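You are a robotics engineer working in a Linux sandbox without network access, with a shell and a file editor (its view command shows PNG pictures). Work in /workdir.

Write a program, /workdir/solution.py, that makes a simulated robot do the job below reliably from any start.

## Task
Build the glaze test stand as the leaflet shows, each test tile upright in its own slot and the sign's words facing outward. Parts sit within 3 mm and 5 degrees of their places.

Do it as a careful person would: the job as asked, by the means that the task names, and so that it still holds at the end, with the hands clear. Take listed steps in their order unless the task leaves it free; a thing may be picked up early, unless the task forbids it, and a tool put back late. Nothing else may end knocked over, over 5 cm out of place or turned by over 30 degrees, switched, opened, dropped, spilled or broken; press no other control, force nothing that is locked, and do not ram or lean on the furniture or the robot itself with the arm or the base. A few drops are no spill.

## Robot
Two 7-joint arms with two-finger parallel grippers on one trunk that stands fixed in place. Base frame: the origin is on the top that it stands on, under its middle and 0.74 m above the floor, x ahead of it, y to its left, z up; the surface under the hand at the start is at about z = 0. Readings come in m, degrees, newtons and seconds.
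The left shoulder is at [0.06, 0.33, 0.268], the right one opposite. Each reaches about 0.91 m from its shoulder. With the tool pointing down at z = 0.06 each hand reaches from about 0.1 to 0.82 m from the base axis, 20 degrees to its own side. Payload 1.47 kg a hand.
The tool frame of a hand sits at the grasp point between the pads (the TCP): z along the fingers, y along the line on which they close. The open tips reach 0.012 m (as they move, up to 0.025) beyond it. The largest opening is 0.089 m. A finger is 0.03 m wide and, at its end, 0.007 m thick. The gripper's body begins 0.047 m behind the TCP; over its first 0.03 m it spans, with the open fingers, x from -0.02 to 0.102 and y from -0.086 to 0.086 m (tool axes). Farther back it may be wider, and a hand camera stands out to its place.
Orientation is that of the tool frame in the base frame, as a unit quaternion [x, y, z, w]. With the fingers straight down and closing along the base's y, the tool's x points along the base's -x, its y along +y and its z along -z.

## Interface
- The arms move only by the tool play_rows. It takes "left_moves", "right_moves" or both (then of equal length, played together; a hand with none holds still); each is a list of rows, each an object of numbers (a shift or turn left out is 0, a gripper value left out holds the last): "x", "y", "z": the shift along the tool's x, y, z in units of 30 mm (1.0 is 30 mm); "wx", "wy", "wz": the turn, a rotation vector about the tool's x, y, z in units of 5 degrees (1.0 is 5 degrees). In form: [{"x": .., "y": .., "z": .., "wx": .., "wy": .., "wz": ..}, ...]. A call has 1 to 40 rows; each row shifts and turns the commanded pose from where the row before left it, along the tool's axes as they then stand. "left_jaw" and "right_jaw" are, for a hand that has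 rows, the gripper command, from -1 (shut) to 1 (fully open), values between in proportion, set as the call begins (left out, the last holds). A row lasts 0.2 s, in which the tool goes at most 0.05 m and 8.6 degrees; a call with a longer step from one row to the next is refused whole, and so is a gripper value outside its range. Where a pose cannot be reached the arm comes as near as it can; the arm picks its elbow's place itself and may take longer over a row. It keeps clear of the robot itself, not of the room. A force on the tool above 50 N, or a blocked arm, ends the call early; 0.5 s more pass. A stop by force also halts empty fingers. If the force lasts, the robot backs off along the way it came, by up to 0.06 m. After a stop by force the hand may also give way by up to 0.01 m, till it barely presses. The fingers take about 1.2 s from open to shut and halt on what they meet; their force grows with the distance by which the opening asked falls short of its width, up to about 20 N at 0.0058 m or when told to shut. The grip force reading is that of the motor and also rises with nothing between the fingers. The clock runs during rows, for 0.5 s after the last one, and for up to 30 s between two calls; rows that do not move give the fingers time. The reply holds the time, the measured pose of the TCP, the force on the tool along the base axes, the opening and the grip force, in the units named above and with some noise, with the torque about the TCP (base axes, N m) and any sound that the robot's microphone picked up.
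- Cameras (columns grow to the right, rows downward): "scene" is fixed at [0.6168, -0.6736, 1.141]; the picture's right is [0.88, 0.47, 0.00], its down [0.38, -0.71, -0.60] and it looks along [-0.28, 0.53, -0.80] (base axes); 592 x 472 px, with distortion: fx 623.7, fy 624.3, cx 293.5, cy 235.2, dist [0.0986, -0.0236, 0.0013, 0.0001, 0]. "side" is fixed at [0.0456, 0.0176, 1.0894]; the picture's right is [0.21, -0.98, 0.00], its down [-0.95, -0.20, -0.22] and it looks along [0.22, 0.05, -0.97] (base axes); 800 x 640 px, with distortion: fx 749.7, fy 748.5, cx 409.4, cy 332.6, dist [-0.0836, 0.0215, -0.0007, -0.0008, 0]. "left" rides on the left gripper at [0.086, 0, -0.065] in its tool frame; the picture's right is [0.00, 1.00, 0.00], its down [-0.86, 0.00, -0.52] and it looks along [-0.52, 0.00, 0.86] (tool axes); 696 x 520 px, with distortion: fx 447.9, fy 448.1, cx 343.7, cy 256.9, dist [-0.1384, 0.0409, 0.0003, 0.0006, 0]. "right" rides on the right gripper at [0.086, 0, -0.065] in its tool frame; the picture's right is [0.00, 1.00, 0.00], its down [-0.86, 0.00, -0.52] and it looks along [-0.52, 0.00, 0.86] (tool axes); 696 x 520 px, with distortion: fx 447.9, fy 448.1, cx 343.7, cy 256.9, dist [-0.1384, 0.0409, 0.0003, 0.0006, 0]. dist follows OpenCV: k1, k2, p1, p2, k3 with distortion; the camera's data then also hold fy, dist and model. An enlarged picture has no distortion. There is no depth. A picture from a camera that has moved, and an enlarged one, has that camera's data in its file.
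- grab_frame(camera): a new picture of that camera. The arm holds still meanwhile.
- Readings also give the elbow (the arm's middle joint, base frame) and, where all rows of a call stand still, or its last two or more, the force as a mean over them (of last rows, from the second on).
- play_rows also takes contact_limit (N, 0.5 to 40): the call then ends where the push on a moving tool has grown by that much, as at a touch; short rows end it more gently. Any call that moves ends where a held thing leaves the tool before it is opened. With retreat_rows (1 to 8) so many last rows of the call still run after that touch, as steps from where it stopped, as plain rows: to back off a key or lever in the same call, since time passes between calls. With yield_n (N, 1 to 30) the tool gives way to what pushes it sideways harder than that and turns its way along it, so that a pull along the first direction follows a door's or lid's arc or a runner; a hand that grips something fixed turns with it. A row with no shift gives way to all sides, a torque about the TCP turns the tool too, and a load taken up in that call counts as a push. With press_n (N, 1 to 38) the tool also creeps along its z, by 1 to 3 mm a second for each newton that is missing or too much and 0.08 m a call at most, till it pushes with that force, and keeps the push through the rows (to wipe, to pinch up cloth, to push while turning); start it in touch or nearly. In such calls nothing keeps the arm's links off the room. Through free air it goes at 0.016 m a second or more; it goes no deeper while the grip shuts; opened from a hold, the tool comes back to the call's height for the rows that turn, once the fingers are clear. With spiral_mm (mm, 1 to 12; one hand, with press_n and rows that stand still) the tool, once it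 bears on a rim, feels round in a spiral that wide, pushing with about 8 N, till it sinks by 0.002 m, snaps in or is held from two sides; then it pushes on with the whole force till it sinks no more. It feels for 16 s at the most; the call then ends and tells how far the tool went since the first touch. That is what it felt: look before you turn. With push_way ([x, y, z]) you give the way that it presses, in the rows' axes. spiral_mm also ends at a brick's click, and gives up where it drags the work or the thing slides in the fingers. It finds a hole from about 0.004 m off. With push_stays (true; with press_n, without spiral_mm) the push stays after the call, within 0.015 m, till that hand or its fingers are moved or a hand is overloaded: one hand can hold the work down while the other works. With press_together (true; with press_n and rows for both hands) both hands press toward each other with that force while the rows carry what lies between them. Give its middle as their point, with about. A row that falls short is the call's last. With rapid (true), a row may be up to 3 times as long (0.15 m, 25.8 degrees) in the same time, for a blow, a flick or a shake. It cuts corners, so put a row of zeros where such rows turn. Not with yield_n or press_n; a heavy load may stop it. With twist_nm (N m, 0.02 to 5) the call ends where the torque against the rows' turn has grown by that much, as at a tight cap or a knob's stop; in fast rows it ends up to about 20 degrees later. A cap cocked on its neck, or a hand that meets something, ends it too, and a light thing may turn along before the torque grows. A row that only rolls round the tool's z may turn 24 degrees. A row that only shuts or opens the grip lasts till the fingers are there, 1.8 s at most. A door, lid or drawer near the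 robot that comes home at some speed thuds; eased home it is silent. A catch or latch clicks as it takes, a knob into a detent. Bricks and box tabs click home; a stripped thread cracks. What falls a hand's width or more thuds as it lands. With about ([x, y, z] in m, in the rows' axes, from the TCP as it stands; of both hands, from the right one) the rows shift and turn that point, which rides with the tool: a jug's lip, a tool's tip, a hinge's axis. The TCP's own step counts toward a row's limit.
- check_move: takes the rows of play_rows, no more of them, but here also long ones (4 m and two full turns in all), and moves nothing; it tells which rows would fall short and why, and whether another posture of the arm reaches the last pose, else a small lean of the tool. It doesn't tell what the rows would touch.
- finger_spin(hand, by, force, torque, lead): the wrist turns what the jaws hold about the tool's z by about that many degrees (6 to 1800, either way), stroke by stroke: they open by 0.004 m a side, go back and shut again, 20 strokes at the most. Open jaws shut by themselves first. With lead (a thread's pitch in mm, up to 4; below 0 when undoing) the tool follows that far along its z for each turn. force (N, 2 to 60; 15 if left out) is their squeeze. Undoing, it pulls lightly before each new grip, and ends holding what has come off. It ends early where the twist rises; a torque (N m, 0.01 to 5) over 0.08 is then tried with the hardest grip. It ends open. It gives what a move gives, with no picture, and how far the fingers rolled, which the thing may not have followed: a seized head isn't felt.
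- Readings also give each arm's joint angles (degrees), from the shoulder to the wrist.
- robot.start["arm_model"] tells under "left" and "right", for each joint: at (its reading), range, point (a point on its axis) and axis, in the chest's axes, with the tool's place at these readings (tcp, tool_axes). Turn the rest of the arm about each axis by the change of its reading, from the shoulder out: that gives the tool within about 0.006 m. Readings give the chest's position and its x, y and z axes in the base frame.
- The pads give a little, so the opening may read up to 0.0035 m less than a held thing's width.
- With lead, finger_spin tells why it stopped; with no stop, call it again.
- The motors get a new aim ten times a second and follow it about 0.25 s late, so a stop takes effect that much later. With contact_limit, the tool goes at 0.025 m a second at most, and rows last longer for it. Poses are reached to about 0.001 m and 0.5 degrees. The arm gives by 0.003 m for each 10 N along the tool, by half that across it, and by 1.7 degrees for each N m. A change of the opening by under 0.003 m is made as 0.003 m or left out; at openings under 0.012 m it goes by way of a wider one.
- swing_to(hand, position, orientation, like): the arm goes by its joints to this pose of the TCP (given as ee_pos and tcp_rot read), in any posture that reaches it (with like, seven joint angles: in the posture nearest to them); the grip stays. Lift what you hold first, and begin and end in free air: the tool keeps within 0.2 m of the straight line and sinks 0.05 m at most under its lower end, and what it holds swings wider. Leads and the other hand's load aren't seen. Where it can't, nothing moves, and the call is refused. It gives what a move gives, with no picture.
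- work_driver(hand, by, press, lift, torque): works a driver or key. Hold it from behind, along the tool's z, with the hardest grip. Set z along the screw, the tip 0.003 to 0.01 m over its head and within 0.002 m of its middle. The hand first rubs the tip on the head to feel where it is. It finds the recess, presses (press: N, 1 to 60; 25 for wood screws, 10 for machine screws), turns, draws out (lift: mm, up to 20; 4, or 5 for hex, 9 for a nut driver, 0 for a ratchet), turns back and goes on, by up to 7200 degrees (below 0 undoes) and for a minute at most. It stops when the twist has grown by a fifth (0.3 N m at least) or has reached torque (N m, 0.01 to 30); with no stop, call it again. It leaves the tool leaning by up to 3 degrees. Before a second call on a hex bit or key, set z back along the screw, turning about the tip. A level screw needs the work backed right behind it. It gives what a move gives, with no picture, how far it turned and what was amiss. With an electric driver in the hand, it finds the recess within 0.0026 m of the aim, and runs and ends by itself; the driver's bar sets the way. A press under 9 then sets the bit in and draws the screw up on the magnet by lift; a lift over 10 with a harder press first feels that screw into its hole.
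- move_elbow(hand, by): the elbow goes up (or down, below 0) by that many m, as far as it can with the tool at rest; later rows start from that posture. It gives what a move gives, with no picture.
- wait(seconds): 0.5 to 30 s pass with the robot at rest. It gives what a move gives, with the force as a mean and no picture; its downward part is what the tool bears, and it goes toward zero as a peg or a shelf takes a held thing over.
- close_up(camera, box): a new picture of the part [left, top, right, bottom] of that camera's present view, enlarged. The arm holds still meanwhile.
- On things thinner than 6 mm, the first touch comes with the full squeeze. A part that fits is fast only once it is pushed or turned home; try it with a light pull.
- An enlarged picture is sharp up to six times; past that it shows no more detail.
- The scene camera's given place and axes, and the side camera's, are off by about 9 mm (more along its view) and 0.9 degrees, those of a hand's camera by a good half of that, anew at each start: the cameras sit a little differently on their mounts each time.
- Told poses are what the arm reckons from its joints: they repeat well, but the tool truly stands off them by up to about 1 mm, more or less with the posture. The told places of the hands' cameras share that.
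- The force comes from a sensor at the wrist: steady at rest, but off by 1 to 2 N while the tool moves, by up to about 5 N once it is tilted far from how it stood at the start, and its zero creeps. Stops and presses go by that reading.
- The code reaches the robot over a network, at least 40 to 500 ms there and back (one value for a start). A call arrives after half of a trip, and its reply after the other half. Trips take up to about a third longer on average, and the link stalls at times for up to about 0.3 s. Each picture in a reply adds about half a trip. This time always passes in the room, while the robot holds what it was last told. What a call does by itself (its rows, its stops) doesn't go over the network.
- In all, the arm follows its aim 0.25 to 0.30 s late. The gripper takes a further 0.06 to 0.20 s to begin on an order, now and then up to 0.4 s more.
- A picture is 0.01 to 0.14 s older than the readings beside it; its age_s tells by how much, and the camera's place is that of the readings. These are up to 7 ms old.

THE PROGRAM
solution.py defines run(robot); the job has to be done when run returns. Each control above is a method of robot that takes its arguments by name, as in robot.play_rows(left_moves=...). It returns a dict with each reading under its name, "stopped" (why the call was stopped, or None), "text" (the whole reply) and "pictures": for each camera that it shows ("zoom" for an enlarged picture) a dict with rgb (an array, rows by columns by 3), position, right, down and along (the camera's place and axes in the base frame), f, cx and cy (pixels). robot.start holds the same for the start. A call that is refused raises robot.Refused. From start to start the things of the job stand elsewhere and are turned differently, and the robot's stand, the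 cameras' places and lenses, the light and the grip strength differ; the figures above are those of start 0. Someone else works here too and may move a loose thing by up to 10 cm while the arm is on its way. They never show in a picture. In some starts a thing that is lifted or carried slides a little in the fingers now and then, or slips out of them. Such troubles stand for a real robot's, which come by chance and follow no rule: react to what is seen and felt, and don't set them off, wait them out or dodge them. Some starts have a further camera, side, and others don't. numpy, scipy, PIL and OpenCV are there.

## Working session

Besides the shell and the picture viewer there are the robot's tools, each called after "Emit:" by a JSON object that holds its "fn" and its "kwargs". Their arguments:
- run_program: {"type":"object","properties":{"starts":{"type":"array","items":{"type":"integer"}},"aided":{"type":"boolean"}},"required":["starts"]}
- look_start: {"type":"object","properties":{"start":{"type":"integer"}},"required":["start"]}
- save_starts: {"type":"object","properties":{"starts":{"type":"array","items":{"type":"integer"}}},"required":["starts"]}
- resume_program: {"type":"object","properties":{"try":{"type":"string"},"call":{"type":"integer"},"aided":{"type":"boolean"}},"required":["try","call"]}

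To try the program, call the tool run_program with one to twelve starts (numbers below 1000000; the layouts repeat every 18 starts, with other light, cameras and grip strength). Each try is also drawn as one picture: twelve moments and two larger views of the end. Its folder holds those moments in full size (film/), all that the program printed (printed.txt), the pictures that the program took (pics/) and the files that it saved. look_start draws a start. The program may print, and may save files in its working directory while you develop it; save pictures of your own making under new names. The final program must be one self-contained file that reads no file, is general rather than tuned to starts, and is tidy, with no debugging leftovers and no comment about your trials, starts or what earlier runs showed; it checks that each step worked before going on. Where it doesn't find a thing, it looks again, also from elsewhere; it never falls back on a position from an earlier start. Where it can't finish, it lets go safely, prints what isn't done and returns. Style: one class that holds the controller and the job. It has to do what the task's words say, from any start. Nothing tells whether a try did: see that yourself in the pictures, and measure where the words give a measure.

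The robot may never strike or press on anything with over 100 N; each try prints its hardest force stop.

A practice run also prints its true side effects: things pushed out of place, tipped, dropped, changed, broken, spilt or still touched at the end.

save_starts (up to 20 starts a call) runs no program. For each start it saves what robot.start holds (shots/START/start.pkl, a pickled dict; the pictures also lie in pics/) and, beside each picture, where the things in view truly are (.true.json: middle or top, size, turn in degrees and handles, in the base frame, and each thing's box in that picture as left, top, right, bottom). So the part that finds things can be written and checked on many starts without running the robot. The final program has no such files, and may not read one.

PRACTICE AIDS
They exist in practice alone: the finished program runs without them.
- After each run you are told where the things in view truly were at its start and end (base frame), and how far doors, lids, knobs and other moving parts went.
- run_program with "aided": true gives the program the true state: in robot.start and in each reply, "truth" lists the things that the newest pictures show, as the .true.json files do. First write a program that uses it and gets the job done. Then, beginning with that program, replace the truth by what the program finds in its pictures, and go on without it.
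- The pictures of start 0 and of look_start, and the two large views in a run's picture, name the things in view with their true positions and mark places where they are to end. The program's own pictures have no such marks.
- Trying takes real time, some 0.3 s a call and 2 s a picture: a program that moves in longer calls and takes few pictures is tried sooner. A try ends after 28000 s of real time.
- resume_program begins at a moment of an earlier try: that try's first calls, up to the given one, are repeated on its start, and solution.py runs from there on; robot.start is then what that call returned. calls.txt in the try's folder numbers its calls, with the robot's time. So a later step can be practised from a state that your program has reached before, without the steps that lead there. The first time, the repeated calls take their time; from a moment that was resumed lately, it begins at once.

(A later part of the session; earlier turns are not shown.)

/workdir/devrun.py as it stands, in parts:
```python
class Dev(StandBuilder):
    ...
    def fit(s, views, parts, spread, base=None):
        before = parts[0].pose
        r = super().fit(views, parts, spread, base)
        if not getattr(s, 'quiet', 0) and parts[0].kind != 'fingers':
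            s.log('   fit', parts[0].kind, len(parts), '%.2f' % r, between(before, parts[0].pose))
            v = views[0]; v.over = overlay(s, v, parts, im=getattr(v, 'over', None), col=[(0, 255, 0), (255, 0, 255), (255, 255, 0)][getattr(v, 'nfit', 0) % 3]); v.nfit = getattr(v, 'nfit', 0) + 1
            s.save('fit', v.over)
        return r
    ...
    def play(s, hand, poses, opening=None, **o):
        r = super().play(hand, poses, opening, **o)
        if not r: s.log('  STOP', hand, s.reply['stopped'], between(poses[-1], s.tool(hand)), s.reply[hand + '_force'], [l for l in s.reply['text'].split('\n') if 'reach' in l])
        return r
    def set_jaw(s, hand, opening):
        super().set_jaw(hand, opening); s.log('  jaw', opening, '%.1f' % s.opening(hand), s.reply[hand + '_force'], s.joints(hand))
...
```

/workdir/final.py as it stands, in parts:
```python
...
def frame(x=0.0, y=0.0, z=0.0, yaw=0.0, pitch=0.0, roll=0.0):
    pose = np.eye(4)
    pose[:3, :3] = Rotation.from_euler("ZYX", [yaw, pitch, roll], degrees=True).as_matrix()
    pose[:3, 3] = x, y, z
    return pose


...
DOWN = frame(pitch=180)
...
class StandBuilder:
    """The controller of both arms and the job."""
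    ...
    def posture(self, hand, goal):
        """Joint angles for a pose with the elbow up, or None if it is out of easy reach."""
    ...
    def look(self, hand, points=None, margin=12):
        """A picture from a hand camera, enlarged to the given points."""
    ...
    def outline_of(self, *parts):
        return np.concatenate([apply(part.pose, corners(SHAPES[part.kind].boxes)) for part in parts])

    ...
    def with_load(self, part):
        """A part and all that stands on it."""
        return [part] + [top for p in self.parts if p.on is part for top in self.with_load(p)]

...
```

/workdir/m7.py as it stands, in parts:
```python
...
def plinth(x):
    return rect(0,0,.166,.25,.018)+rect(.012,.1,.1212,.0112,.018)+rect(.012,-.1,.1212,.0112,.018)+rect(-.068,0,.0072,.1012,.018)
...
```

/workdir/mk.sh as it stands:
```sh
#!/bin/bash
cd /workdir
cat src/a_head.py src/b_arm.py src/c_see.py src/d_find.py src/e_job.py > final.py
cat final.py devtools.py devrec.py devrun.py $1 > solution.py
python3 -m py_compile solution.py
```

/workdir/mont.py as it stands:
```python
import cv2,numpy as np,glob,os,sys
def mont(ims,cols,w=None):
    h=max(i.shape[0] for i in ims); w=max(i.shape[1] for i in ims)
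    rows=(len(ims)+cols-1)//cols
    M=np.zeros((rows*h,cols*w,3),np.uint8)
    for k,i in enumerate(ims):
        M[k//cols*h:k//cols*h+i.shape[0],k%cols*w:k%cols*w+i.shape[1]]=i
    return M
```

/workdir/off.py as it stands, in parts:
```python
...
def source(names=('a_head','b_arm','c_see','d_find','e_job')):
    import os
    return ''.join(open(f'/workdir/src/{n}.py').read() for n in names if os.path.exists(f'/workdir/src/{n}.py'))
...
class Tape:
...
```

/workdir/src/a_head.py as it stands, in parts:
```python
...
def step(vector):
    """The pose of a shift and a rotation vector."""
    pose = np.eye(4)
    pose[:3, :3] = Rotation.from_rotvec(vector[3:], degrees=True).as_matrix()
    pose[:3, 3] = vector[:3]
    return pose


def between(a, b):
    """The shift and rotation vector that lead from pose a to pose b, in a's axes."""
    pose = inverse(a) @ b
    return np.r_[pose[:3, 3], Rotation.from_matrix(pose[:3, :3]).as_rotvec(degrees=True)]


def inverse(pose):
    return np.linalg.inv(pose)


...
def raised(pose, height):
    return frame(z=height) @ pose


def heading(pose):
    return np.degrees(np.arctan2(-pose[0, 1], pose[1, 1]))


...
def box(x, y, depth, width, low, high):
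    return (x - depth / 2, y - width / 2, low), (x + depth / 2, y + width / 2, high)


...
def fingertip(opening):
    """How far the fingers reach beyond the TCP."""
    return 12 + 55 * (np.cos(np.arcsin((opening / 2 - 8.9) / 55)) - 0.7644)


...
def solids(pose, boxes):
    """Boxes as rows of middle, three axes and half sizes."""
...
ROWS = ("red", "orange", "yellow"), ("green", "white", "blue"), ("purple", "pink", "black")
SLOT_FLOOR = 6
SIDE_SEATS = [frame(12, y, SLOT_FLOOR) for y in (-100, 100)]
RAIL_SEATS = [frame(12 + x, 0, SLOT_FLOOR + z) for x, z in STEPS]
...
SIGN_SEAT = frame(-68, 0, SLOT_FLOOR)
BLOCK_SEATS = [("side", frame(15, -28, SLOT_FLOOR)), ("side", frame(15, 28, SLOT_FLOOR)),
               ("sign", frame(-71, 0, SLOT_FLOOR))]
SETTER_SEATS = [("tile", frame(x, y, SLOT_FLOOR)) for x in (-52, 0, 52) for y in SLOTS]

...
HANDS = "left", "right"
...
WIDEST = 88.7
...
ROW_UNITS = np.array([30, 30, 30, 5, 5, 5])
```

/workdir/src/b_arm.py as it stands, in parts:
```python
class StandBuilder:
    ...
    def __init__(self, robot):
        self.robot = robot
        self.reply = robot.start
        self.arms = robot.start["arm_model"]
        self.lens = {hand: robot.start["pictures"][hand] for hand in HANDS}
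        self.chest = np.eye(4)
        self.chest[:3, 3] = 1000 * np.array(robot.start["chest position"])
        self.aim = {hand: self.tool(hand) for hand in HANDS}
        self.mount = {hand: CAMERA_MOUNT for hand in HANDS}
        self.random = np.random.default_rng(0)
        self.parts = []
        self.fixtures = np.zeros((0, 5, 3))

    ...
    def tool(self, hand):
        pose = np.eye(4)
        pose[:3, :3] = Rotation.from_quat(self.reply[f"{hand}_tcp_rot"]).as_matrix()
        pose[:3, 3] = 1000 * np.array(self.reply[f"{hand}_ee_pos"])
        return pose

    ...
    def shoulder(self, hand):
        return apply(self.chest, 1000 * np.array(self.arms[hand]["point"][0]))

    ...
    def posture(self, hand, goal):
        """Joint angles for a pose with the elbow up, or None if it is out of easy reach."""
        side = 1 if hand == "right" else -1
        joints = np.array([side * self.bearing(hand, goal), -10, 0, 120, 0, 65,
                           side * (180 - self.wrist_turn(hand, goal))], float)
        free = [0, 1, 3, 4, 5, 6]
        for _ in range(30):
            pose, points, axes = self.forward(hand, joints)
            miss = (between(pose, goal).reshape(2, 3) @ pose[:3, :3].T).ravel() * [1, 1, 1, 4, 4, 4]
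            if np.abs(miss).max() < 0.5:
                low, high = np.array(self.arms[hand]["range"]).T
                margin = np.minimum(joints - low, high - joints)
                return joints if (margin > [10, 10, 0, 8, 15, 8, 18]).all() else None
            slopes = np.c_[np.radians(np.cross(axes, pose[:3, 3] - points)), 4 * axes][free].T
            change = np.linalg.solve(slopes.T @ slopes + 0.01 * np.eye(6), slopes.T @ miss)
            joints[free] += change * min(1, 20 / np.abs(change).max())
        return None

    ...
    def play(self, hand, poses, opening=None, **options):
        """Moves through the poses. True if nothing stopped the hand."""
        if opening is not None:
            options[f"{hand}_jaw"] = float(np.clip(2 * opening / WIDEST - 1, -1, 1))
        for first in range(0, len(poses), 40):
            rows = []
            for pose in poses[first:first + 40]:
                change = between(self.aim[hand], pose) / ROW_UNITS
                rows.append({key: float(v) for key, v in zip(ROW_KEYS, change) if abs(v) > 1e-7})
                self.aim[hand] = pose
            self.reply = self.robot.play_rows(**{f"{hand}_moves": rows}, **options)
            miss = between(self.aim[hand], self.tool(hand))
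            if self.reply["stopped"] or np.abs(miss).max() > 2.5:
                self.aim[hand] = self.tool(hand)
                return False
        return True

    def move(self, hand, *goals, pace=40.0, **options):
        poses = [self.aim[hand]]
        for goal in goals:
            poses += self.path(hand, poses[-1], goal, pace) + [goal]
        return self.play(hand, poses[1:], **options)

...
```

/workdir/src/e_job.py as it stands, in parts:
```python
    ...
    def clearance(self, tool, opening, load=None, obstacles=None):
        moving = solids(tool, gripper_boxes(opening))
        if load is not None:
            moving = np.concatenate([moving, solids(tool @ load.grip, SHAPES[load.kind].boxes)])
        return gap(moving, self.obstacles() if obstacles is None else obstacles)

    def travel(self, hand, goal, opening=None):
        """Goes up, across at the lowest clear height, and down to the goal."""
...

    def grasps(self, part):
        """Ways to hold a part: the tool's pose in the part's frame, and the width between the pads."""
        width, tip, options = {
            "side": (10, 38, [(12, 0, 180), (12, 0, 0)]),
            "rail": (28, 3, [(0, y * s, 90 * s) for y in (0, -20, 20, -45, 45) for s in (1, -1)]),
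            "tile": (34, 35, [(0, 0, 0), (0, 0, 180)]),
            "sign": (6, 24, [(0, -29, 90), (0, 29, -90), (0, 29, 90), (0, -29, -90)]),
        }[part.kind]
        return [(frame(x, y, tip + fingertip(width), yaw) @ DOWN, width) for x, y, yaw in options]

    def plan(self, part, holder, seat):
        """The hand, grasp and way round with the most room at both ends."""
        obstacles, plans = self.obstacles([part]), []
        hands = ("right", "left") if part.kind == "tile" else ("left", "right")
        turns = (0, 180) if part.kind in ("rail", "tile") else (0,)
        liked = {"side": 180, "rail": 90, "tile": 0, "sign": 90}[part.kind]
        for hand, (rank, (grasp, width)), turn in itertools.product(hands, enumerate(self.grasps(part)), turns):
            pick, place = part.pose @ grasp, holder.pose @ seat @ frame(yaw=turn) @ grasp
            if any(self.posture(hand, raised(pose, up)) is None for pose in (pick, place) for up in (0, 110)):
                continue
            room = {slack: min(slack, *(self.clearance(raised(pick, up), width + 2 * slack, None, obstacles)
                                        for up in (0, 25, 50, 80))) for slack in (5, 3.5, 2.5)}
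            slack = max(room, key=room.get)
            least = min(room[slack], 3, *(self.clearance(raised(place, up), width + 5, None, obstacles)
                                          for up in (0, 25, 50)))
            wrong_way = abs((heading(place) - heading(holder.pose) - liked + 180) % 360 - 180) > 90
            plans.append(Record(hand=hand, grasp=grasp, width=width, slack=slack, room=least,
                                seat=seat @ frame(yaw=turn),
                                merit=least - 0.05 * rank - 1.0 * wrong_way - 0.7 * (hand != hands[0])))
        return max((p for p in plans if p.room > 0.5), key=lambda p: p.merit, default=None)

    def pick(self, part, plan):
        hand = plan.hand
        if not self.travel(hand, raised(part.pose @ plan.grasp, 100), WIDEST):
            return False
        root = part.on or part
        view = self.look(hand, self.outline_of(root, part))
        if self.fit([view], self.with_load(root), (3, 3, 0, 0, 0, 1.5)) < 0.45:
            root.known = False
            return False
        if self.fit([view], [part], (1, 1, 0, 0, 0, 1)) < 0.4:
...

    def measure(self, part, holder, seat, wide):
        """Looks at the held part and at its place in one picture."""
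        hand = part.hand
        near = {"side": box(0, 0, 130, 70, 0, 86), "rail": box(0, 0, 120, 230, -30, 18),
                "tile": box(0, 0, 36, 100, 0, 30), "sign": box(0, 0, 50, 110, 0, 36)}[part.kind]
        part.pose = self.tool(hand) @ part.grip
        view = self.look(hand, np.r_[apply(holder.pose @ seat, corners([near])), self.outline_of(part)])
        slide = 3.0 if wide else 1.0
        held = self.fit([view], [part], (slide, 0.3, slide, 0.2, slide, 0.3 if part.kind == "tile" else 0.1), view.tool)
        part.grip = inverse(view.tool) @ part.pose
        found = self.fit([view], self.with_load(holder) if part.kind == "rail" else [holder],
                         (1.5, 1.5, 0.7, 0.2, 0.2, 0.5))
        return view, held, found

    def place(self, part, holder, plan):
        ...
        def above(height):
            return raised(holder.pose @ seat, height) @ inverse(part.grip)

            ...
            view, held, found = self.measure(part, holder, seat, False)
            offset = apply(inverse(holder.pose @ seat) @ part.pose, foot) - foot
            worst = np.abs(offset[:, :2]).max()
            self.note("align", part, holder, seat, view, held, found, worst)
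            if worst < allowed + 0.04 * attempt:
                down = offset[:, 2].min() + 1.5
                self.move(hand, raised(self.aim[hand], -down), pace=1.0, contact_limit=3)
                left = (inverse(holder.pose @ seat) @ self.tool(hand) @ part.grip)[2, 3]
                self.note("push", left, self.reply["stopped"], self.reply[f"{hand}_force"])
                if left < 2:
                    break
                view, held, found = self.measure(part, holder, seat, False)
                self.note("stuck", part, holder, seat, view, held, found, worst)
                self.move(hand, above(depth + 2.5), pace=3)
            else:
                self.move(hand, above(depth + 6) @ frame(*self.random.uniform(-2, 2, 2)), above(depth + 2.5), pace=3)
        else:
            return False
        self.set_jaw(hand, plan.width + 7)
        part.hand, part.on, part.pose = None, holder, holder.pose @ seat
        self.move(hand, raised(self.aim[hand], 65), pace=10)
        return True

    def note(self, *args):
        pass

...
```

```bash
cd /workdir; cat > show.py <<'E'
import sys,cv2,glob
from mont import mont
d=sys.argv[1]; sc=float(sys.argv[2]); cols=int(sys.argv[3]); ims=[]
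for k in sys.argv[4:]:
    f=(glob.glob(f'runs/{d}/o{int(k):03d}_*.jpg')+glob.glob(f'runs/{d}/pics/{int(k):03d}_*.png'))[0] if k.isdigit() else (glob.glob(f'runs/{d}/pics/{int(k[1:]):03d}_*.png')[0] if k[0]=='r' and k[1:].isdigit() else f'runs/{d}/{k}')
    im=cv2.resize(cv2.imread(f),None,fx=sc,fy=sc,interpolation=cv2.INTER_AREA); cv2.putText(im,k,(4,16),0,.55,(0,0,255),2); ims.append(im)
cv2.imwrite('v/a.png',mont(ims,cols))
E
python3 show.py 009_start0 .66 3 32 35 54 80 85 102; python3 - <<'E'
from off import *
exec(source())
t=Tape('runs/009_start0'); b=StandBuilder(t)
for k in(41,43,45,47,49,51,53,55,82): 
    r=t.L[k][2]; print(k,r['left_joint angles'],r['left_elbow'],r['left_ee_pos'],r['left_force'])
print(t.L[55][2]['stopped']); print(t.L[51][2]['text'][:400])
b.arms['left']['range'][3][1]=200
for d in(140,160,180,200,220,240,260,280):
    print(d,[b.posture('left',frame(60+d,330,z,180,p)@DOWN) for z,p in((27,0),(137,0),(27,-20))])
E
```

```text
41 [2.8, 25.1, 56.0, 118.4, -26.4, 50.1, 74.0] [0.209, 0.2791, 0.521] [0.3445, -0.0817, 0.108] [0.0, -0.5, 0.0]
43 [5.0, 27.0, 53.1, 119.9, -29.4, 46.7, 76.3] [0.2169, 0.2741, 0.5151] [0.3433, -0.081, 0.0852] [0.0, -0.3, -0.2]
45 [5.1, 27.0, 53.0, 119.8, -29.4, 46.7, 76.2] [0.2169, 0.2741, 0.5151] [0.3435, -0.081, 0.085] [-0.1, -0.7, 0.0]
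47 [5.1, 26.8, 53.0, 119.8, -29.2, 46.8, 76.1] [0.2159, 0.274, 0.5152] [0.3439, -0.0806, 0.0861] [0.1, -0.6, -0.3]
49 [5.2, 26.8, 53.0, 119.8, -29.2, 46.7, 76.0] [0.2159, 0.274, 0.5152] [0.3438, -0.0806, 0.0861] [-0.2, -0.7, -0.3]
51 [5.2, 26.7, 52.9, 119.8, -29.1, 46.8, 76.0] [0.2149, 0.2739, 0.516] [0.3438, -0.0809, 0.0865] [0.2, -0.4, -0.2]
53 [5.7, 26.7, 52.5, 120.1, -29.8, 46.4, 76.2] [0.215, 0.2731, 0.515] [0.3429, -0.0802, 0.0834] [0.1, -0.4, -0.2]
55 [5.8, 28.9, 52.3, 120.2, -32.5, 45.6, 78.0] [0.225, 0.2719, 0.5088] [0.3429, -0.0803, 0.0712] [0.1, -0.2, 1.2]
82 [-20.4, -17.6, 23.3, 170.5, 14.3, 26.3, -17.4] [0.027, 0.2962, 0.5619] [0.3217, 0.3378, 0.0423] [-0.4, -0.7, 1.8]
stopped in row 15 (left hand): the force on the tool changed by as much as was asked; the commanded pose now lies on the row's line, as far along as the tool got
time_s: 107.8
left_ee_pos: [0.3438, -0.0809, 0.0865]
left_tcp_rot: [1.0, 0.003, 0.0, 0.004]
left_force: [0.2, -0.4, -0.2]
left_torque: [0.05, 0.03, 0.01]
left_opening: 0.0099
left_finger_force: 20.0
left_joint angles: [5.2, 26.7, 52.9, 119.8, -29.1, 46.8, 76.0]
left_elbow: [0.2149, 0.2739, 0.516]
right_ee_pos: [0.3494, -0.4495, 0.4011]
right_tcp_rot: [1.0, -0.001, -0.002, -0.002]
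right_force: [-0.
140 [None, array([ -0.07, -83.99,   0.  , 181.37,   0.  ,  82.63,  -0.07]), array([ -0.05, -23.42,   0.  , 177.1 ,  -0.02,  46.31,  -0.03])]
160 [array([ -0.06, -47.52,   0.  , 191.41,   0.01,  36.12,  -0.06]), array([ -0.06, -73.83,   0.  , 179.2 ,   0.  ,  74.62,  -0.06]), array([ -0.05, -18.27,   0.  , 173.26,  -0.02,  45.01,  -0.03])]
180 [array([ -0.05, -36.01,   0.  , 187.01,   0.01,  29.  ,  -0.05]), array([ -0.05, -64.72,   0.  , 176.75,   0.  ,  67.96,  -0.06]), array([ -0.04, -13.8 ,   0.  , 169.43,  -0.02,  44.37,  -0.03])]
200 [array([ -0.05, -28.01,   0.  , 182.95,   0.01,  25.06,  -0.05]), array([ -0.05, -56.65,   0.  , 174.11,   0.  ,  62.54,  -0.05]), array([ -0.04,  -9.73,   0.  , 165.61,  -0.02,  44.11,  -0.02])]
220 [array([ -0.04, -21.85,   0.  , 179.01,   0.01,  22.84,  -0.05]), array([ -0.05, -49.28,   0.  , 171.15,   0.  ,  58.13,  -0.05]), array([ -0.04,  -6.11,   0.  , 161.73,  -0.02,  44.38,  -0.02])]
240 [array([ -0.04, -16.79,   0.  , 175.13,   0.01,  21.65,  -0.04]), array([ -0.04, -42.71,   0.  , 168.06,   0.  ,  54.64,  -0.04]), array([ -0.04,  -2.72,   0.  , 157.83,  -0.02,  44.89,  -0.02])]
260 [array([ -0.04, -12.42,   0.  , 171.28,   0.  ,  21.14,  -0.04]), array([ -0.04, -36.78,   0.  , 164.85,   0.  ,  51.93,  -0.04]), array([ -0.03,   0.52,   0.  , 153.89,  -0.01,  45.59,  -0.02])]
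280 [array([ -0.04,  -8.54,   0.  , 167.43,   0.  ,  21.11,  -0.03]), array([ -0.04, -31.39,   0.  , 161.52,   0.  ,  49.87,  -0.04]), array([ -0.03,   3.62,   0.  , 149.89,  -0.01,  46.48,  -0.02])]
```

View /workdir/v/a.png

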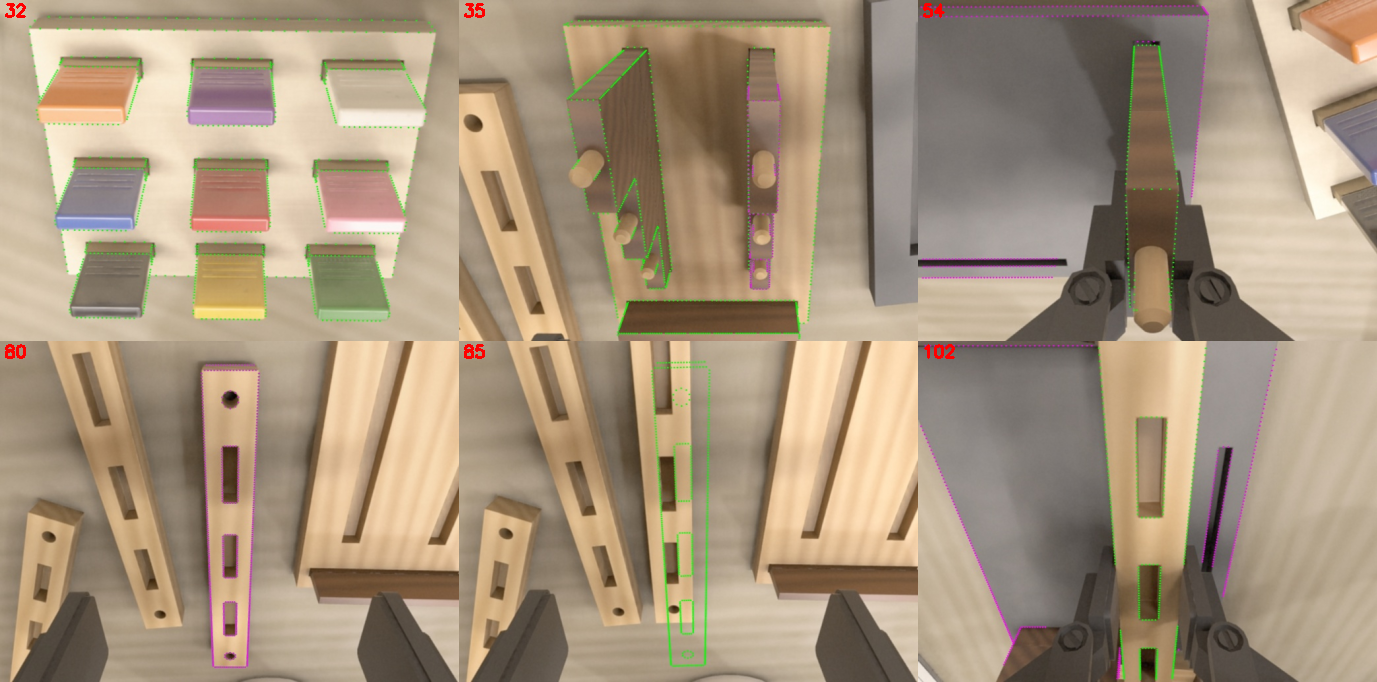

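```bash
cd /workdir; python3 - <<'E'
def sub(f,a,b,n=1):
    s=open(f).read(); assert s.count(a)>=1,(f,a); open(f,'w').write(s.replace(a,b))
H,A,J='src/a_head.py','src/b_arm.py','src/e_job.py'
sub(H,'''SLOT_FLOOR = 6
''','''SLOT_FLOOR = 7.2
''')
sub(H,'''BLOCK_SEATS = [("side", frame(15, -28, SLOT_FLOOR)), ("side", frame(15, 28, SLOT_FLOOR)),
               ("sign", frame(-71, 0, SLOT_FLOOR))]
SETTER_SEATS = [("tile", frame(x, y, SLOT_FLOOR)) for''','''BLOCK_SEATS = [("side", frame(15, -28, 6)), ("side", frame(15, 28, 6)), ("sign", frame(-71, 0, 6))]
SETTER_SEATS = [("tile", frame(x, y, 6)) for''')
sub(A,"[10, 10, 0, 8, 15, 8, 18]","[10, 10, 0, 4, 15, 8, 20]")
sub(A,'''            rows = []
            for pose in poses[first:first + 40]:
                change = between(self.aim[hand], pose) / ROW_UNITS
''','''            rows, length = [], 0.0
            for pose in poses[first:first + 40]:
                change = between(self.aim[hand], pose) / ROW_UNITS
                length += 30 * np.linalg.norm(change[:3])
''')
sub(A,'''            if self.reply["stopped"] or np.abs(miss).max() > 2.5:
                self.aim[hand] = self.tool(hand)
                return False
''','''            if self.reply["stopped"] or np.abs(miss).max() > 3 + length / 100:
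                self.aim[hand] = self.tool(hand)
                return False
            self.aim[hand] = self.aim[hand] @ step(miss * min(1.0, 0.25 + length / 100))
''')
sub(A,'''        self.fixtures = np.zeros((0, 5, 3))''','''        self.fixtures = solids(np.eye(4), [box(0, 0, 130, 130, 0, 600)] + [
            box(*self.shoulder(hand)[:2], 130, 130, 0, 330) for hand in HANDS])''')
s=open(J).read()
a=s.index('    def grasps('); b=s.index('    def measure(')
s=s[:a]+'''    def grasps(self, part):
        """Ways to hold a part, best first: the tool's pose in the part's frame, and the width."""
        width, tip, options = {
            "side": (10, 38, [(12, 0, 180, 0), (12, 0, 0, 0)]),
            "rail": (28, 3, [(0, y, yaw, pitch) for pitch in (0, 20, -20) for y in (0, -20, 20, -45, 45)
                             for yaw in (90, -90)]),
            "tile": (34, 35, [(0, 0, 0, 0), (0, 0, 180, 0)]),
            "sign": (6, 24, [(0, -29, 90, 0), (0, 29, -90, 0), (0, 29, 90, 0), (0, -29, -90, 0)]),
        }[part.kind]
        return [(frame(x, y, tip + 0.26 * abs(pitch), yaw, pitch) @ frame(z=fingertip(width)) @ DOWN, width)
                for x, y, yaw, pitch in options]

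    def plan(self, part, holder, seat):
        """The hand, grasp and way round with the most room at both ends."""
        obstacles, best = self.obstacles([part]), None
        hands = ("right", "left") if part.kind == "tile" else ("left", "right")
        turns = (0, 180) if part.kind in ("rail", "tile") else (0,)
        for hand, (rank, (grasp, width)), turn in itertools.product(hands, enumerate(self.grasps(part)), turns):
            pick, place = part.pose @ grasp, holder.pose @ seat @ frame(yaw=turn) @ grasp
            liked = {"side": 180, "tile": 0}.get(part.kind, 90 if hand == "left" else -90)
            wrong_way = abs((heading(place) - heading(self.plinth.pose) - liked + 180) % 360 - 180) > 90
            cost = 0.03 * rank + 0.7 * wrong_way + 0.5 * (hand != hands[0])
            if best is not None and 3 - cost <= best.merit:
                continue
            if any(self.posture(hand, raised(pose, up)) is None for pose in (pick, place) for up in (0, 110)):
                continue
            room = {slack: min(slack, *(self.clearance(raised(pick, up), width + 2 * slack, None, obstacles)
                                        for up in (0, 25, 50, 80))) for slack in (5, 3.5, 2.5)}
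            slack = max(room, key=room.get)
            least = min(room[slack], 3, *(self.clearance(raised(place, up), width + 5, None, obstacles)
                                          for up in (0, 25, 50)))
            if least > 0.5 and (best is None or least - cost > best.merit):
                best = Record(hand=hand, grasp=grasp, width=width, slack=slack, room=least,
                              seat=seat @ frame(yaw=turn), merit=least - cost)
        return best

    def confirm(self, hand, part, whole):
        """Looks whether the part is still where it was, and refines its place."""
        root = part.on or part
        view = self.look(hand, self.outline_of(root, part) if whole else self.outline_of(part), 25)
        spread = (3, 3, 0, 0, 0, 1.5) if whole else (1, 1, 0, 0, 0, 0.5)
        root.known = self.fit([view], self.with_load(root), spread) > 0.5
        return root.known and self.fit([view], [part], (1, 1, 0, 0, 0, 1)) > 0.45

    def pick(self, part, plan):
        hand, opening = plan.hand, plan.width + 2 * plan.slack
        over = {"side": 58, "rail": 25, "tile": 30, "sign": 22}[part.kind]
        if not (self.travel(hand, raised(part.pose @ plan.grasp, 105), WIDEST)
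                and self.confirm(hand, part, True)
                and self.move(hand, raised(part.pose @ plan.grasp, over), pace=10, opening=opening)
                and self.confirm(hand, part, False)):
            return False
        goal = part.pose @ plan.grasp
        if not self.move(hand, raised(goal, over - 4), goal, pace=4, contact_limit=4):
            self.move(hand, raised(self.aim[hand], 80), pace=15)
            return False
        self.set_jaw(hand, 0)
        if abs(self.opening(hand) + 0.5 - plan.width) > 2.5:
            self.set_jaw(hand, opening)
            self.move(hand, raised(self.aim[hand], 80), pace=15)
            return False
        miss = between(goal, self.tool(hand))
        part.hand, part.on = hand, None
        part.grip = inverse(plan.grasp @ step(miss * (1, 0, 1, 0, 1, 0)))
        return self.move(hand, raised(self.aim[hand], 25), pace=5)

'''+s[b:]
s=s.replace("else 12\n","else 10.8\n")
s=s.replace('''self.move(hand, above(depth + 6) @ frame(*self.random.uniform(-2, 2, 2)), above(depth + 2.5), pace=3)''','''detour = frame(*self.random.uniform(-3, 3, 2), 0, self.random.uniform(-3, 3))
                self.move(hand, above(depth + 6) @ detour, above(depth + 2.5), pace=3)''')
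open(J,'w').write(s)
sub('devrun.py',"s.reply['stopped'], between","(s.reply['stopped'] or '')[:60], between")
sub(J,'''self.note("push", left, self.reply["stopped"], self.reply[f"{hand}_force"])''','''self.note("push", round(left, 2))''')
E
./mk.sh
```

```text
(no output)
```

Emit:
{"fn": "run_program", "kwargs": {"starts": [0]}}

```text
start 0: the program ran to its end; ended at 387 s after 216 calls; force stops 0; side effects: none; picture: runs/010_start0/film.png
truly, at the start (base frame, m): stepped side middle [0.338, 0.257, 0.057], turned -98.0 degrees; stepped side middle [0.33, 0.201, 0.057], turned -98.0 degrees; title sign middle [0.249, 0.241, 0.024], turned -98.0 degrees; slotted rail middle [0.277, 0.343, 0.009], turned -6.0 degrees; red test tile middle [0.385, -0.23, 0.034], turned -65.0 degrees; orange test tile middle [0.408, -0.155, 0.034], turned -65.0 degrees; yellow test tile middle [0.338, -0.252, 0.034], turned -65.0 degrees; slotted rail middle [0.33, 0.4, 0.009], turned 0.0 degrees; green test tile middle [0.363, -0.305, 0.034], turned -65.0 degrees; white test tile middle [0.457, -0.26, 0.034], turned -65.0 degrees; blue test tile middle [0.361, -0.177, 0.034], turned -65.0 degrees; slotted rail middle [0.217, 0.502, 0.009], turned -28.0 degrees; purple test tile middle [0.433, -0.208, 0.034], turned -65.0 degrees; pink test tile middle [0.41, -0.282, 0.034], turned -65.0 degrees; black test tile middle [0.314, -0.199, 0.034], turned -65.0 degrees; parts block middle [0.319, 0.231, 0.008], turned -98.0 degrees
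truly, at the end (base frame, m): stepped side middle [0.332, 0.12, 0.058], turned -90.0 degrees; stepped side middle [0.332, -0.08, 0.058], turned -90.0 degrees; title sign middle [0.249, 0.241, 0.024], turned -98.0 degrees; slotted rail middle [0.292, 0.02, 0.042], turned -90.0 degrees; red test tile middle [0.385, -0.23, 0.034], turned -65.0 degrees; orange test tile middle [0.408, -0.155, 0.034], turned -65.0 degrees; yellow test tile middle [0.338, -0.252, 0.034], turned -65.0 degrees; slotted rail middle [0.331, 0.02, 0.072], turned -90.0 degrees; green test tile middle [0.363, -0.305, 0.034], turned -65.0 degrees; white test tile middle [0.457, -0.26, 0.034], turned -65.0 degrees; blue test tile middle [0.361, -0.177, 0.034], turned -65.0 degrees; slotted rail middle [0.372, 0.021, 0.102], turned -90.0 degrees; purple test tile middle [0.372, 0.079, 0.127], turned 90.0 degrees; pink test tile middle [0.372, 0.02, 0.127], turned 90.0 degrees; black test tile middle [0.314, -0.199, 0.034], turned -65.0 degrees; tile setter middle [0.386, -0.23, 0.008], turned -65.0 degrees
Not done: the black tile is not in its place
```

```bash
cd /workdir; grep -v -e glaze -e find -e mount runs/010_start0/log.txt | awk 'NR>8' | grep -v -e 'fit plinth' -e 'fit side' -e 'fit block' | awk '/PLAN purple/{t=1} t||!/fit/' | cut -c1-150
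```

```text
[32 83s] PLAN side ('left', array([12.  ,  0.  , 62.82]), 172, 5, 3, np.float64(3.0))
[39 98s]   jaw 0 9.9 [-0.3, -0.6, 0.4] [-15.6 -16.5  44.  160.   21.4  33.7   0.9]
[45 105s]   align side [-1.21  0.37 13.35 -0.23  0.35  0.04] worst 1.22 aim-told [ 0.77  0.52 -0.29  0.18  0.15 -0.06]
[47 107s]   align side [-1.03  0.31 12.89 -0.1  -0.    0.11] worst 1.04 aim-told [ 0.92  0.56 -0.16  0.03  0.01  0.  ]
[49 110s]   align side [-1.11  0.38 13.55 -0.04  0.07  0.13] worst 1.12 aim-told [0.97 0.57 0.2  0.03 0.03 0.04]
[51 112s]   align side [-0.41  1.11 13.13 -0.06  0.08 -0.4 ] worst 1.53 aim-told [ 0.46  0.62 -0.07  0.02  0.04 -0.29]
[53 114s]   align side [-0.57  0.09 13.88 -0.11 -0.02 -0.15] worst 0.58 aim-told [ 0.6   0.29  0.46  0.06 -0.02 -0.14]
[54 118s]   STOP left stopped in row 15 (left hand): the force on the tool changed [ 0.02  0.56 -2.86 -0.08 -0.12  0.07] [0.2, -0.1, 0.7] []
[54 118s]   push 0.97
[55 119s]   jaw 17 17.3 [0.1, -0.3, 0.3] [  6.3  28.6  51.6 120.4 -32.6  45.1  78. ]
[56 121s] PLAN side ('left', array([12.  ,  0.  , 62.82]), 172, 5, 3, np.float64(3.0))
[62 133s]   jaw 0 9.9 [0.1, -0.3, 0.2] [-16.1 -17.3  34.1 162.5  18.4  33.   -6.8]
[68 140s]   align side [-0.84  0.1  13.64 -0.18  0.26 -0.2 ] worst 0.86 aim-told [ 0.79  0.65  0.11  0.06  0.16 -0.18]
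[70 142s]   align side [ 0.13  1.04 13.62 -0.03 -0.08 -0.21] worst 1.25 aim-told [-0.16  0.5   0.34  0.   -0.06 -0.16]
[72 144s]   align side [-0.79  0.1  13.72 -0.11  0.03  0.09] worst 0.80 aim-told [ 0.79  0.33  0.35  0.03 -0.    0.03]
[74 146s]   align side [-0.35  0.04 13.4   0.17  0.07 -0.13] worst 0.36 aim-told [ 0.44 -0.15  0.15 -0.12  0.09 -0.17]
[75 150s]   STOP left stopped in row 15 (left hand): the force on the tool changed [ 0.31  0.13 -2.21  0.17 -0.17  0.04] [-0.1, -0.2, 0.7] []
[75 150s]   push 0.67
[76 152s]   jaw 17 17.3 [0.0, -0.4, 0.2] [-18.8  -8.8  57.5 152.5  13.   32.4  27. ]
[77 154s] PLAN rail ('left', array([  0.  , -20.  ,  27.72]), 173, 5, 3, np.float64(2.94))
[83 164s]   jaw 0 27.9 [0.3, -0.3, 0.6] [-17.3 -18.2  20.1 175.1  16.   23.  -19.3]
[89 173s]   align rail [ 0.36  1.51 17.39  0.14 -0.31 -0.16] worst 1.54 aim-told [ 1.08 -0.01 -0.33 -0.08  0.05 -0.11]
[91 175s]   align rail [-0.08  1.38 17.4  -0.09 -0.17 -0.16] worst 1.42 aim-told [ 0.93 -0.09  0.2  -0.11 -0.06 -0.14]
[93 177s]   align rail [ 0.03  0.85 17.72  0.22 -0.03  0.05] worst 0.87 aim-told [0.62 0.03 0.07 0.02 0.15 0.02]
[94 182s]   STOP left stopped in row 20 (left hand): the force on the tool changed [-0.17 -0.14 -1.08 -0.02 -0.   -0.1 ] [0.0, 0.2, 0.9] []
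[94 182s]   push -0.11
[95 184s]   jaw 35 35.7 [-0.2, -0.2, 0.3] [ 11.    7.2  43.3 142.1  -9.3  33.1 -28. ]
[96 186s] PLAN rail ('left', array([ 0.  ,  0.  , 27.72]), 180, 5, 3, np.float64(3.0))
[103 198s]   jaw 0 27.9 [-0.2, -0.6, 0.1] [-28.6  -9.4  15.8 167.7   6.9  21.5 -19.1]
[109 207s]   align rail [ 0.72  0.8  17.89  0.33 -0.01 -0.42] worst 1.55 aim-told [ 0.75 -0.2   0.18  0.02  0.06 -0.26]
[111 209s]   align rail [-0.74  0.9  17.76 -0.13 -0.04 -0.11] worst 0.96 aim-told [ 0.59 -0.48  0.06 -0.01 -0.08 -0.12]
[113 211s]   align rail [-0.36  0.76 17.22 -0.18 -0.15 -0.42] worst 1.19 aim-told [ 0.8  -0.55 -0.19 -0.04 -0.13 -0.31]
[115 214s]   align rail [-0.26  0.56 18.03 -0.19 -0.22  0.13] worst 0.59 aim-told [ 0.38 -0.27  0.41 -0.07 -0.15  0.06]
[116 219s]   STOP left stopped in row 21 (left hand): the force on the tool changed [ 0.55 -0.02 -1.09 -0.   -0.1  -0.27] [-0.3, -0.4, 0.8] []
[116 219s]   push -0.38
[117 221s]   jaw 35 35.4 [-0.2, -0.3, 0.5] [  8.9   2.5  39.8 139.9  -2.7  38.1 -38.9]
[118 223s] PLAN rail ('left', array([ 0.  ,  0.  , 27.72]), 152, 5, 3, np.float64(3.0))
[124 235s]   jaw 0 27.9 [0.3, -0.4, 0.4] [-36.7 -18.8 -15.6 176.1 -12.9  22.6 -67.2]
[130 244s]   align rail [-0.17  0.55 17.47 -0.37 -0.21 -0.16] worst 0.60 aim-told [ 0.66 -0.42 -0.09 -0.04 -0.1  -0.12]
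[131 249s]   STOP left stopped in row 20 (left hand): the force on the tool changed [ 0.   -0.08 -0.73  0.03 -0.3  -0.01] [0.0, -0.6, 0.2] []
[131 249s]   push 0.11
[132 251s]   jaw 35 35.4 [-0.1, -0.5, 0.2] [  5.8   3.6  39.2 132.9  -3.2  44.1 -42.7]
[133 253s] PLAN purple tile ('right', array([ 0.  ,  0.  , 59.36]), -155, 5, 3, np.float64(2.97))
[136 260s]    fit setter 10 0.65 [ 0.17 -0.21  0.    0.    0.    0.02]
[136 260s]    fit tile 1 0.64 [ 0.33 -0.03  0.    0.    0.   -0.25]
[138 263s]    fit setter 10 0.61 [0.05 0.09 0.   0.   0.   0.17]
[138 263s]    fit tile 1 0.54 [ 0.05 -0.48  0.    0.    0.    0.02]
[140 267s]   jaw 0 34.0 [0.0, 0.2, -0.4] [ -4.7   3.   22.4 144.4  -1.7  33.   -5.7]
[144 276s]    fit tile 1 0.61 [ 0.68 -0.03 -1.85  0.01 -2.57  0.08]
[144 276s]    fit rail 1 0.82 [-0.27  0.82 -1.29  0.19 -0.36 -0.04]
[146 278s]    fit tile 1 0.70 [ 0.14 -0.04  0.34 -0.01  0.44  0.01]
[146 278s]    fit rail 1 0.79 [ 0.49  0.17 -0.52  0.06 -0.36  0.07]
[146 278s]   align purple tile [ 0.33  1.13 14.15  0.25 -0.35  0.08] worst 1.14 aim-told [ 0.16  0.74  0.08 -0.14 -0.2   0.04]
[148 280s]    fit tile 1 0.79 [-0.96 -0.01  0.94  0.01  2.39  0.32]
[148 280s]    fit rail 1 0.79 [ 0.08 -0.04 -0.11 -0.01 -0.09 -0.02]
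[148 280s]   align purple tile [-1.4   0.86 14.82  0.09  2.16  0.36] worst 1.51 aim-told [ 0.27  0.85  0.29 -0.08 -0.08 -0.03]
[150 282s]    fit tile 1 0.76 [ 1.05 -0.01 -0.36  0.03 -1.63 -0.18]
[150 282s]    fit rail 1 0.81 [-0.25 -0.09 -0.05 -0.12  0.12 -0.04]
[150 282s]   align purple tile [ 0.87  0.82 13.3  -0.27 -1.44  0.01] worst 0.87 aim-told [-0.29  0.9   0.04  0.12  0.05  0.11]
[152 284s]    fit tile 1 0.68 [-0.04  0.02 -0.51 -0.01 -0.79 -0.02]
[152 284s]    fit rail 1 0.77 [ 0.09  0.09  0.2   0.04 -0.09  0.01]
[152 284s]   align purple tile [ 0.26  0.72 13.07  0.08 -0.83  0.03] worst 0.72 aim-told [-0.41  0.65  0.39 -0.06  0.03  0.03]
[154 286s]    fit tile 1 0.70 [-0.01 -0.03 -0.01 -0.05  0.    0.02]
[154 286s]    fit rail 1 0.79 [ 0.12  0.01 -0.19  0.01 -0.08 -0.02]
[154 286s]   align purple tile [ 0.73  0.63 13.83  0.24 -0.24  0.07] worst 0.75 aim-told [-0.45  0.48  0.2  -0.2  -0.11  0.01]
[156 288s]    fit tile 1 0.82 [-0.76  0.03  1.02  0.01  2.34 -0.04]
[156 288s]    fit rail 1 0.80 [ 0.05 -0.06 -0.13  0.05  0.04  0.06]
[156 288s]   align purple tile [-1.33  0.09 14.81  0.05  2.58  0.01] worst 1.34 aim-told [0.06 0.45 0.2  0.   0.11 0.06]
[158 290s]    fit tile 1 0.83 [ 0.98 -0.09 -1.27 -0.18 -3.18 -0.13]
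[158 290s]    fit rail 1 0.83 [ 0.08 -0.03  0.05 -0.07  0.08 -0.05]
[158 290s]   align purple tile [ 0.78  0.96 11.51 -0.21 -3.12 -0.18] worst 0.97 aim-told [ 0.04  0.96 -0.41 -0.04 -0.02 -0.07]
[160 293s]    fit tile 1 0.79 [-0.98  0.02  1.27  0.06  3.17  0.23]
[160 293s]    fit rail 1 0.81 [-0.16  0.06  0.06  0.05 -0.07  0.03]
[160 293s]   align purple tile [-1.3   0.89 14.63  0.19  3.27  0.07] worst 1.33 aim-told [-0.24  0.79  0.09 -0.09  0.1  -0.12]
[162 295s]    fit tile 1 0.82 [ 1.01 -0.01 -1.28 -0.08 -3.24 -0.22]
[162 295s]    fit rail 1 0.82 [ 0.01  0.34 -0.25 -0.12  0.1  -0.06]
[162 295s]   align purple tile [ 1.4   0.91 12.51 -0.2  -3.16 -0.07] worst 1.43 aim-told [-0.4   0.55 -0.01 -0.01 -0.01  0.04]
[164 297s]    fit tile 1 0.73 [-0.16 -0.01  0.28  0.07  0.79  0.18]
[164 297s]    fit rail 1 0.81 [ 0.06 -0.07  0.32  0.05 -0.12  0.03]
[164 297s]   align purple tile [-0.1   0.18 13.29  0.14  0.69  0.23] worst 0.19 aim-told [-0.27  0.38 -0.06 -0.02 -0.    0.04]
[165 301s]   push -1.35
[166 302s]   jaw 41 41.1 [0.0, -0.3, -0.6] [  22.4   12.6   33.7  116.2  -13.3   51.7 -116.6]
[167 305s] PLAN pink tile ('right', array([ 0.  ,  0.  , 59.36]), -155, 5, 3, np.float64(2.97))
[169 310s]    fit setter 9 0.67 [-0.01 -0.48  0.    0.    0.   -0.18]
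[169 310s]    fit tile 1 0.65 [-0.08  0.06  0.    0.    0.   -0.18]
[171 313s]    fit setter 9 0.66 [0.03 0.15 0.   0.   0.   0.04]
[171 313s]    fit tile 1 0.48 [ 0.02  0.    0.    0.    0.   -0.02]
[173 318s]   jaw 0 34.0 [0.3, -0.8, -0.5] [-12.4  -4.2  20.4 152.5   3.   31.5 -19.7]
[177 326s]    fit tile 1 0.62 [ 1.03 -0.04 -1.64  0.   -2.09 -0.05]
[177 326s]    fit rail 1 0.86 [ 0.18 -0.59  0.14  0.06  0.25 -0.19]
[179 328s]    fit tile 1 0.71 [ 0.05 -0.01  0.12 -0.05  0.13 -0.06]
[179 328s]    fit rail 1 0.87 [ 0.2  -0.34  0.12 -0.14 -0.2  -0.06]
[179 328s]   align pink tile [ 0.67  0.34 13.56 -0.31 -0.33 -0.08] worst 0.70 aim-told [-0.33  0.66  0.15  0.07 -0.17 -0.09]
[181 330s]    fit tile 1 0.69 [ 0.    0.    0.03 -0.02  0.06  0.05]
[181 330s]    fit rail 1 0.85 [-0.19  0.29  0.49  0.13 -0.17  0.06]
[181 330s]   align pink tile [-0.32  0.45 13.49  0.18 -0.18 -0.12] worst 0.46 aim-told [-0.13  0.25  0.5  -0.06 -0.02 -0.07]
[183 332s]    fit tile 1 0.69 [ 0.03  0.02 -0.01  0.04 -0.09  0.02]
[183 332s]    fit rail 1 0.85 [ 0.06  0.03 -0.09  0.06  0.02  0.04]
[183 332s]   align pink tile [-0.39  1.03 13.42  0.06  0.15  0.17] worst 1.04 aim-told [-0.11  0.96  0.07  0.01  0.12  0.1 ]
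[185 334s]    fit tile 1 0.70 [-0.03 -0.    0.01 -0.01  0.07 -0.03]
[185 334s]    fit rail 1 0.86 [-0.04 -0.01  0.    0.03 -0.02 -0.  ]
[185 334s]   align pink tile [-0.37  1.01 13.16  0.12  0.17 -0.13] worst 1.02 aim-told [-0.16  0.85 -0.03 -0.1   0.07 -0.1 ]
[187 336s]    fit tile 1 0.70 [ 0.02  0.01 -0.08  0.03 -0.19  0.01]
[187 336s]    fit rail 1 0.85 [-0.23  0.06  0.22  0.09 -0.03  0.08]
[187 336s]   align pink tile [-0.47  0.75 13.54  0.37 -0.25 -0.16] worst 0.76 aim-told [-0.11  0.5   0.41 -0.2  -0.01 -0.08]
[189 338s]    fit tile 1 0.69 [ 0.03 -0.01 -0.28  0.02 -0.46  0.05]
[189 338s]    fit rail 1 0.86 [ 0.42 -0.1   0.08  0.09  0.01  0.02]
[189 338s]   align pink tile [ 0.48  0.72 12.77  0.34 -0.46 -0.25] worst 0.74 aim-told [-0.14  0.65 -0.03 -0.19  0.01 -0.19]
[191 341s]    fit tile 1 0.82 [-0.94 -0.    1.12 -0.03  2.66  0.08]
[191 341s]    fit rail 1 0.86 [-0.31 -0.16 -0.14  0.11 -0.06  0.06]
[191 341s]   align pink tile [-1.22  0.19 14.76  0.09  2.72 -0.09] worst 1.26 aim-told [-0.28  0.57  0.09  0.    0.09 -0.09]
[193 343s]    fit tile 1 0.74 [ 1.   -0.01 -0.4  -0.02 -1.66 -0.02]
[193 343s]    fit rail 1 0.87 [-0.23 -0.11  0.05  0.05  0.17  0.03]
[193 343s]   align pink tile [ 0.88  0.8  13.48 -0.03 -1.62 -0.08] worst 0.90 aim-told [-0.2   1.03  0.28  0.01 -0.1  -0.05]
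[195 345s]    fit tile 1 0.75 [-0.03 -0.   -0.44 -0.01 -0.65 -0.05]
[195 345s]    fit rail 1 0.86 [ 0.26  0.42  0.13  0.01 -0.19 -0.01]
[195 345s]   align pink tile [ 0.28  1.28 12.27  0.07 -0.93 -0.26] worst 1.29 aim-told [-0.16  0.74 -0.35 -0.07 -0.07 -0.14]
[197 347s]    fit tile 1 0.70 [-0.06 -0.02  0.03 -0.03  0.13 -0.04]
[197 347s]    fit rail 1 0.87 [-0.34 -0.05 -0.05  0.16 -0.    0.1 ]
[197 347s]   align pink tile [-0.38  0.3  13.42  0.33  0.06  0.06] worst 0.40 aim-told [-0.32  0.38 -0.03 -0.14 -0.07  0.1 ]
[198 351s]   push -1.08
[199 353s]   jaw 41 41.1 [0.2, -0.5, -0.9] [  22.3    2.8   27.3  126.7   -4.8   48.4 -127.6]
[200 355s] PLAN black tile ('right', array([ 0.  ,  0.  , 59.36]), -155, 5, 3, np.float64(2.97))
[202 360s]    fit setter 8 0.68 [-0.14  0.35  0.    0.    0.   -0.15]
[202 360s]    fit tile 1 0.69 [-2.09 -0.18  0.    0.    0.    0.  ]
[204 363s]    fit setter 8 0.44 [-0.58 -0.41  0.    0.    0.    0.2 ]
[206 366s] PLAN black tile ('right', array([ 0.  ,  0.  , 59.36]), -155, 5, 3, np.float64(2.97))
[208 372s]    fit setter 8 0.71 [ 0.56 -0.52  0.    0.    0.   -0.41]
[208 372s]    fit tile 1 0.69 [ 0.15  0.01  0.    0.    0.   -0.14]
[210 375s]    fit setter 8 0.42 [1.5  0.07 0.   0.   0.   0.21]
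[212 378s] PLAN black tile ('right', array([ 0.  ,  0.  , 59.36]), -155, 5, 3, np.float64(2.97))
[214 384s]    fit setter 8 0.72 [ 0.19 -0.38  0.    0.    0.   -0.41]
[214 384s]    fit tile 1 0.70 [-0.05  0.01  0.    0.    0.    0.09]
[216 387s]    fit setter 8 0.42 [ 1.9  -0.12  0.    0.    0.    0.08]
```

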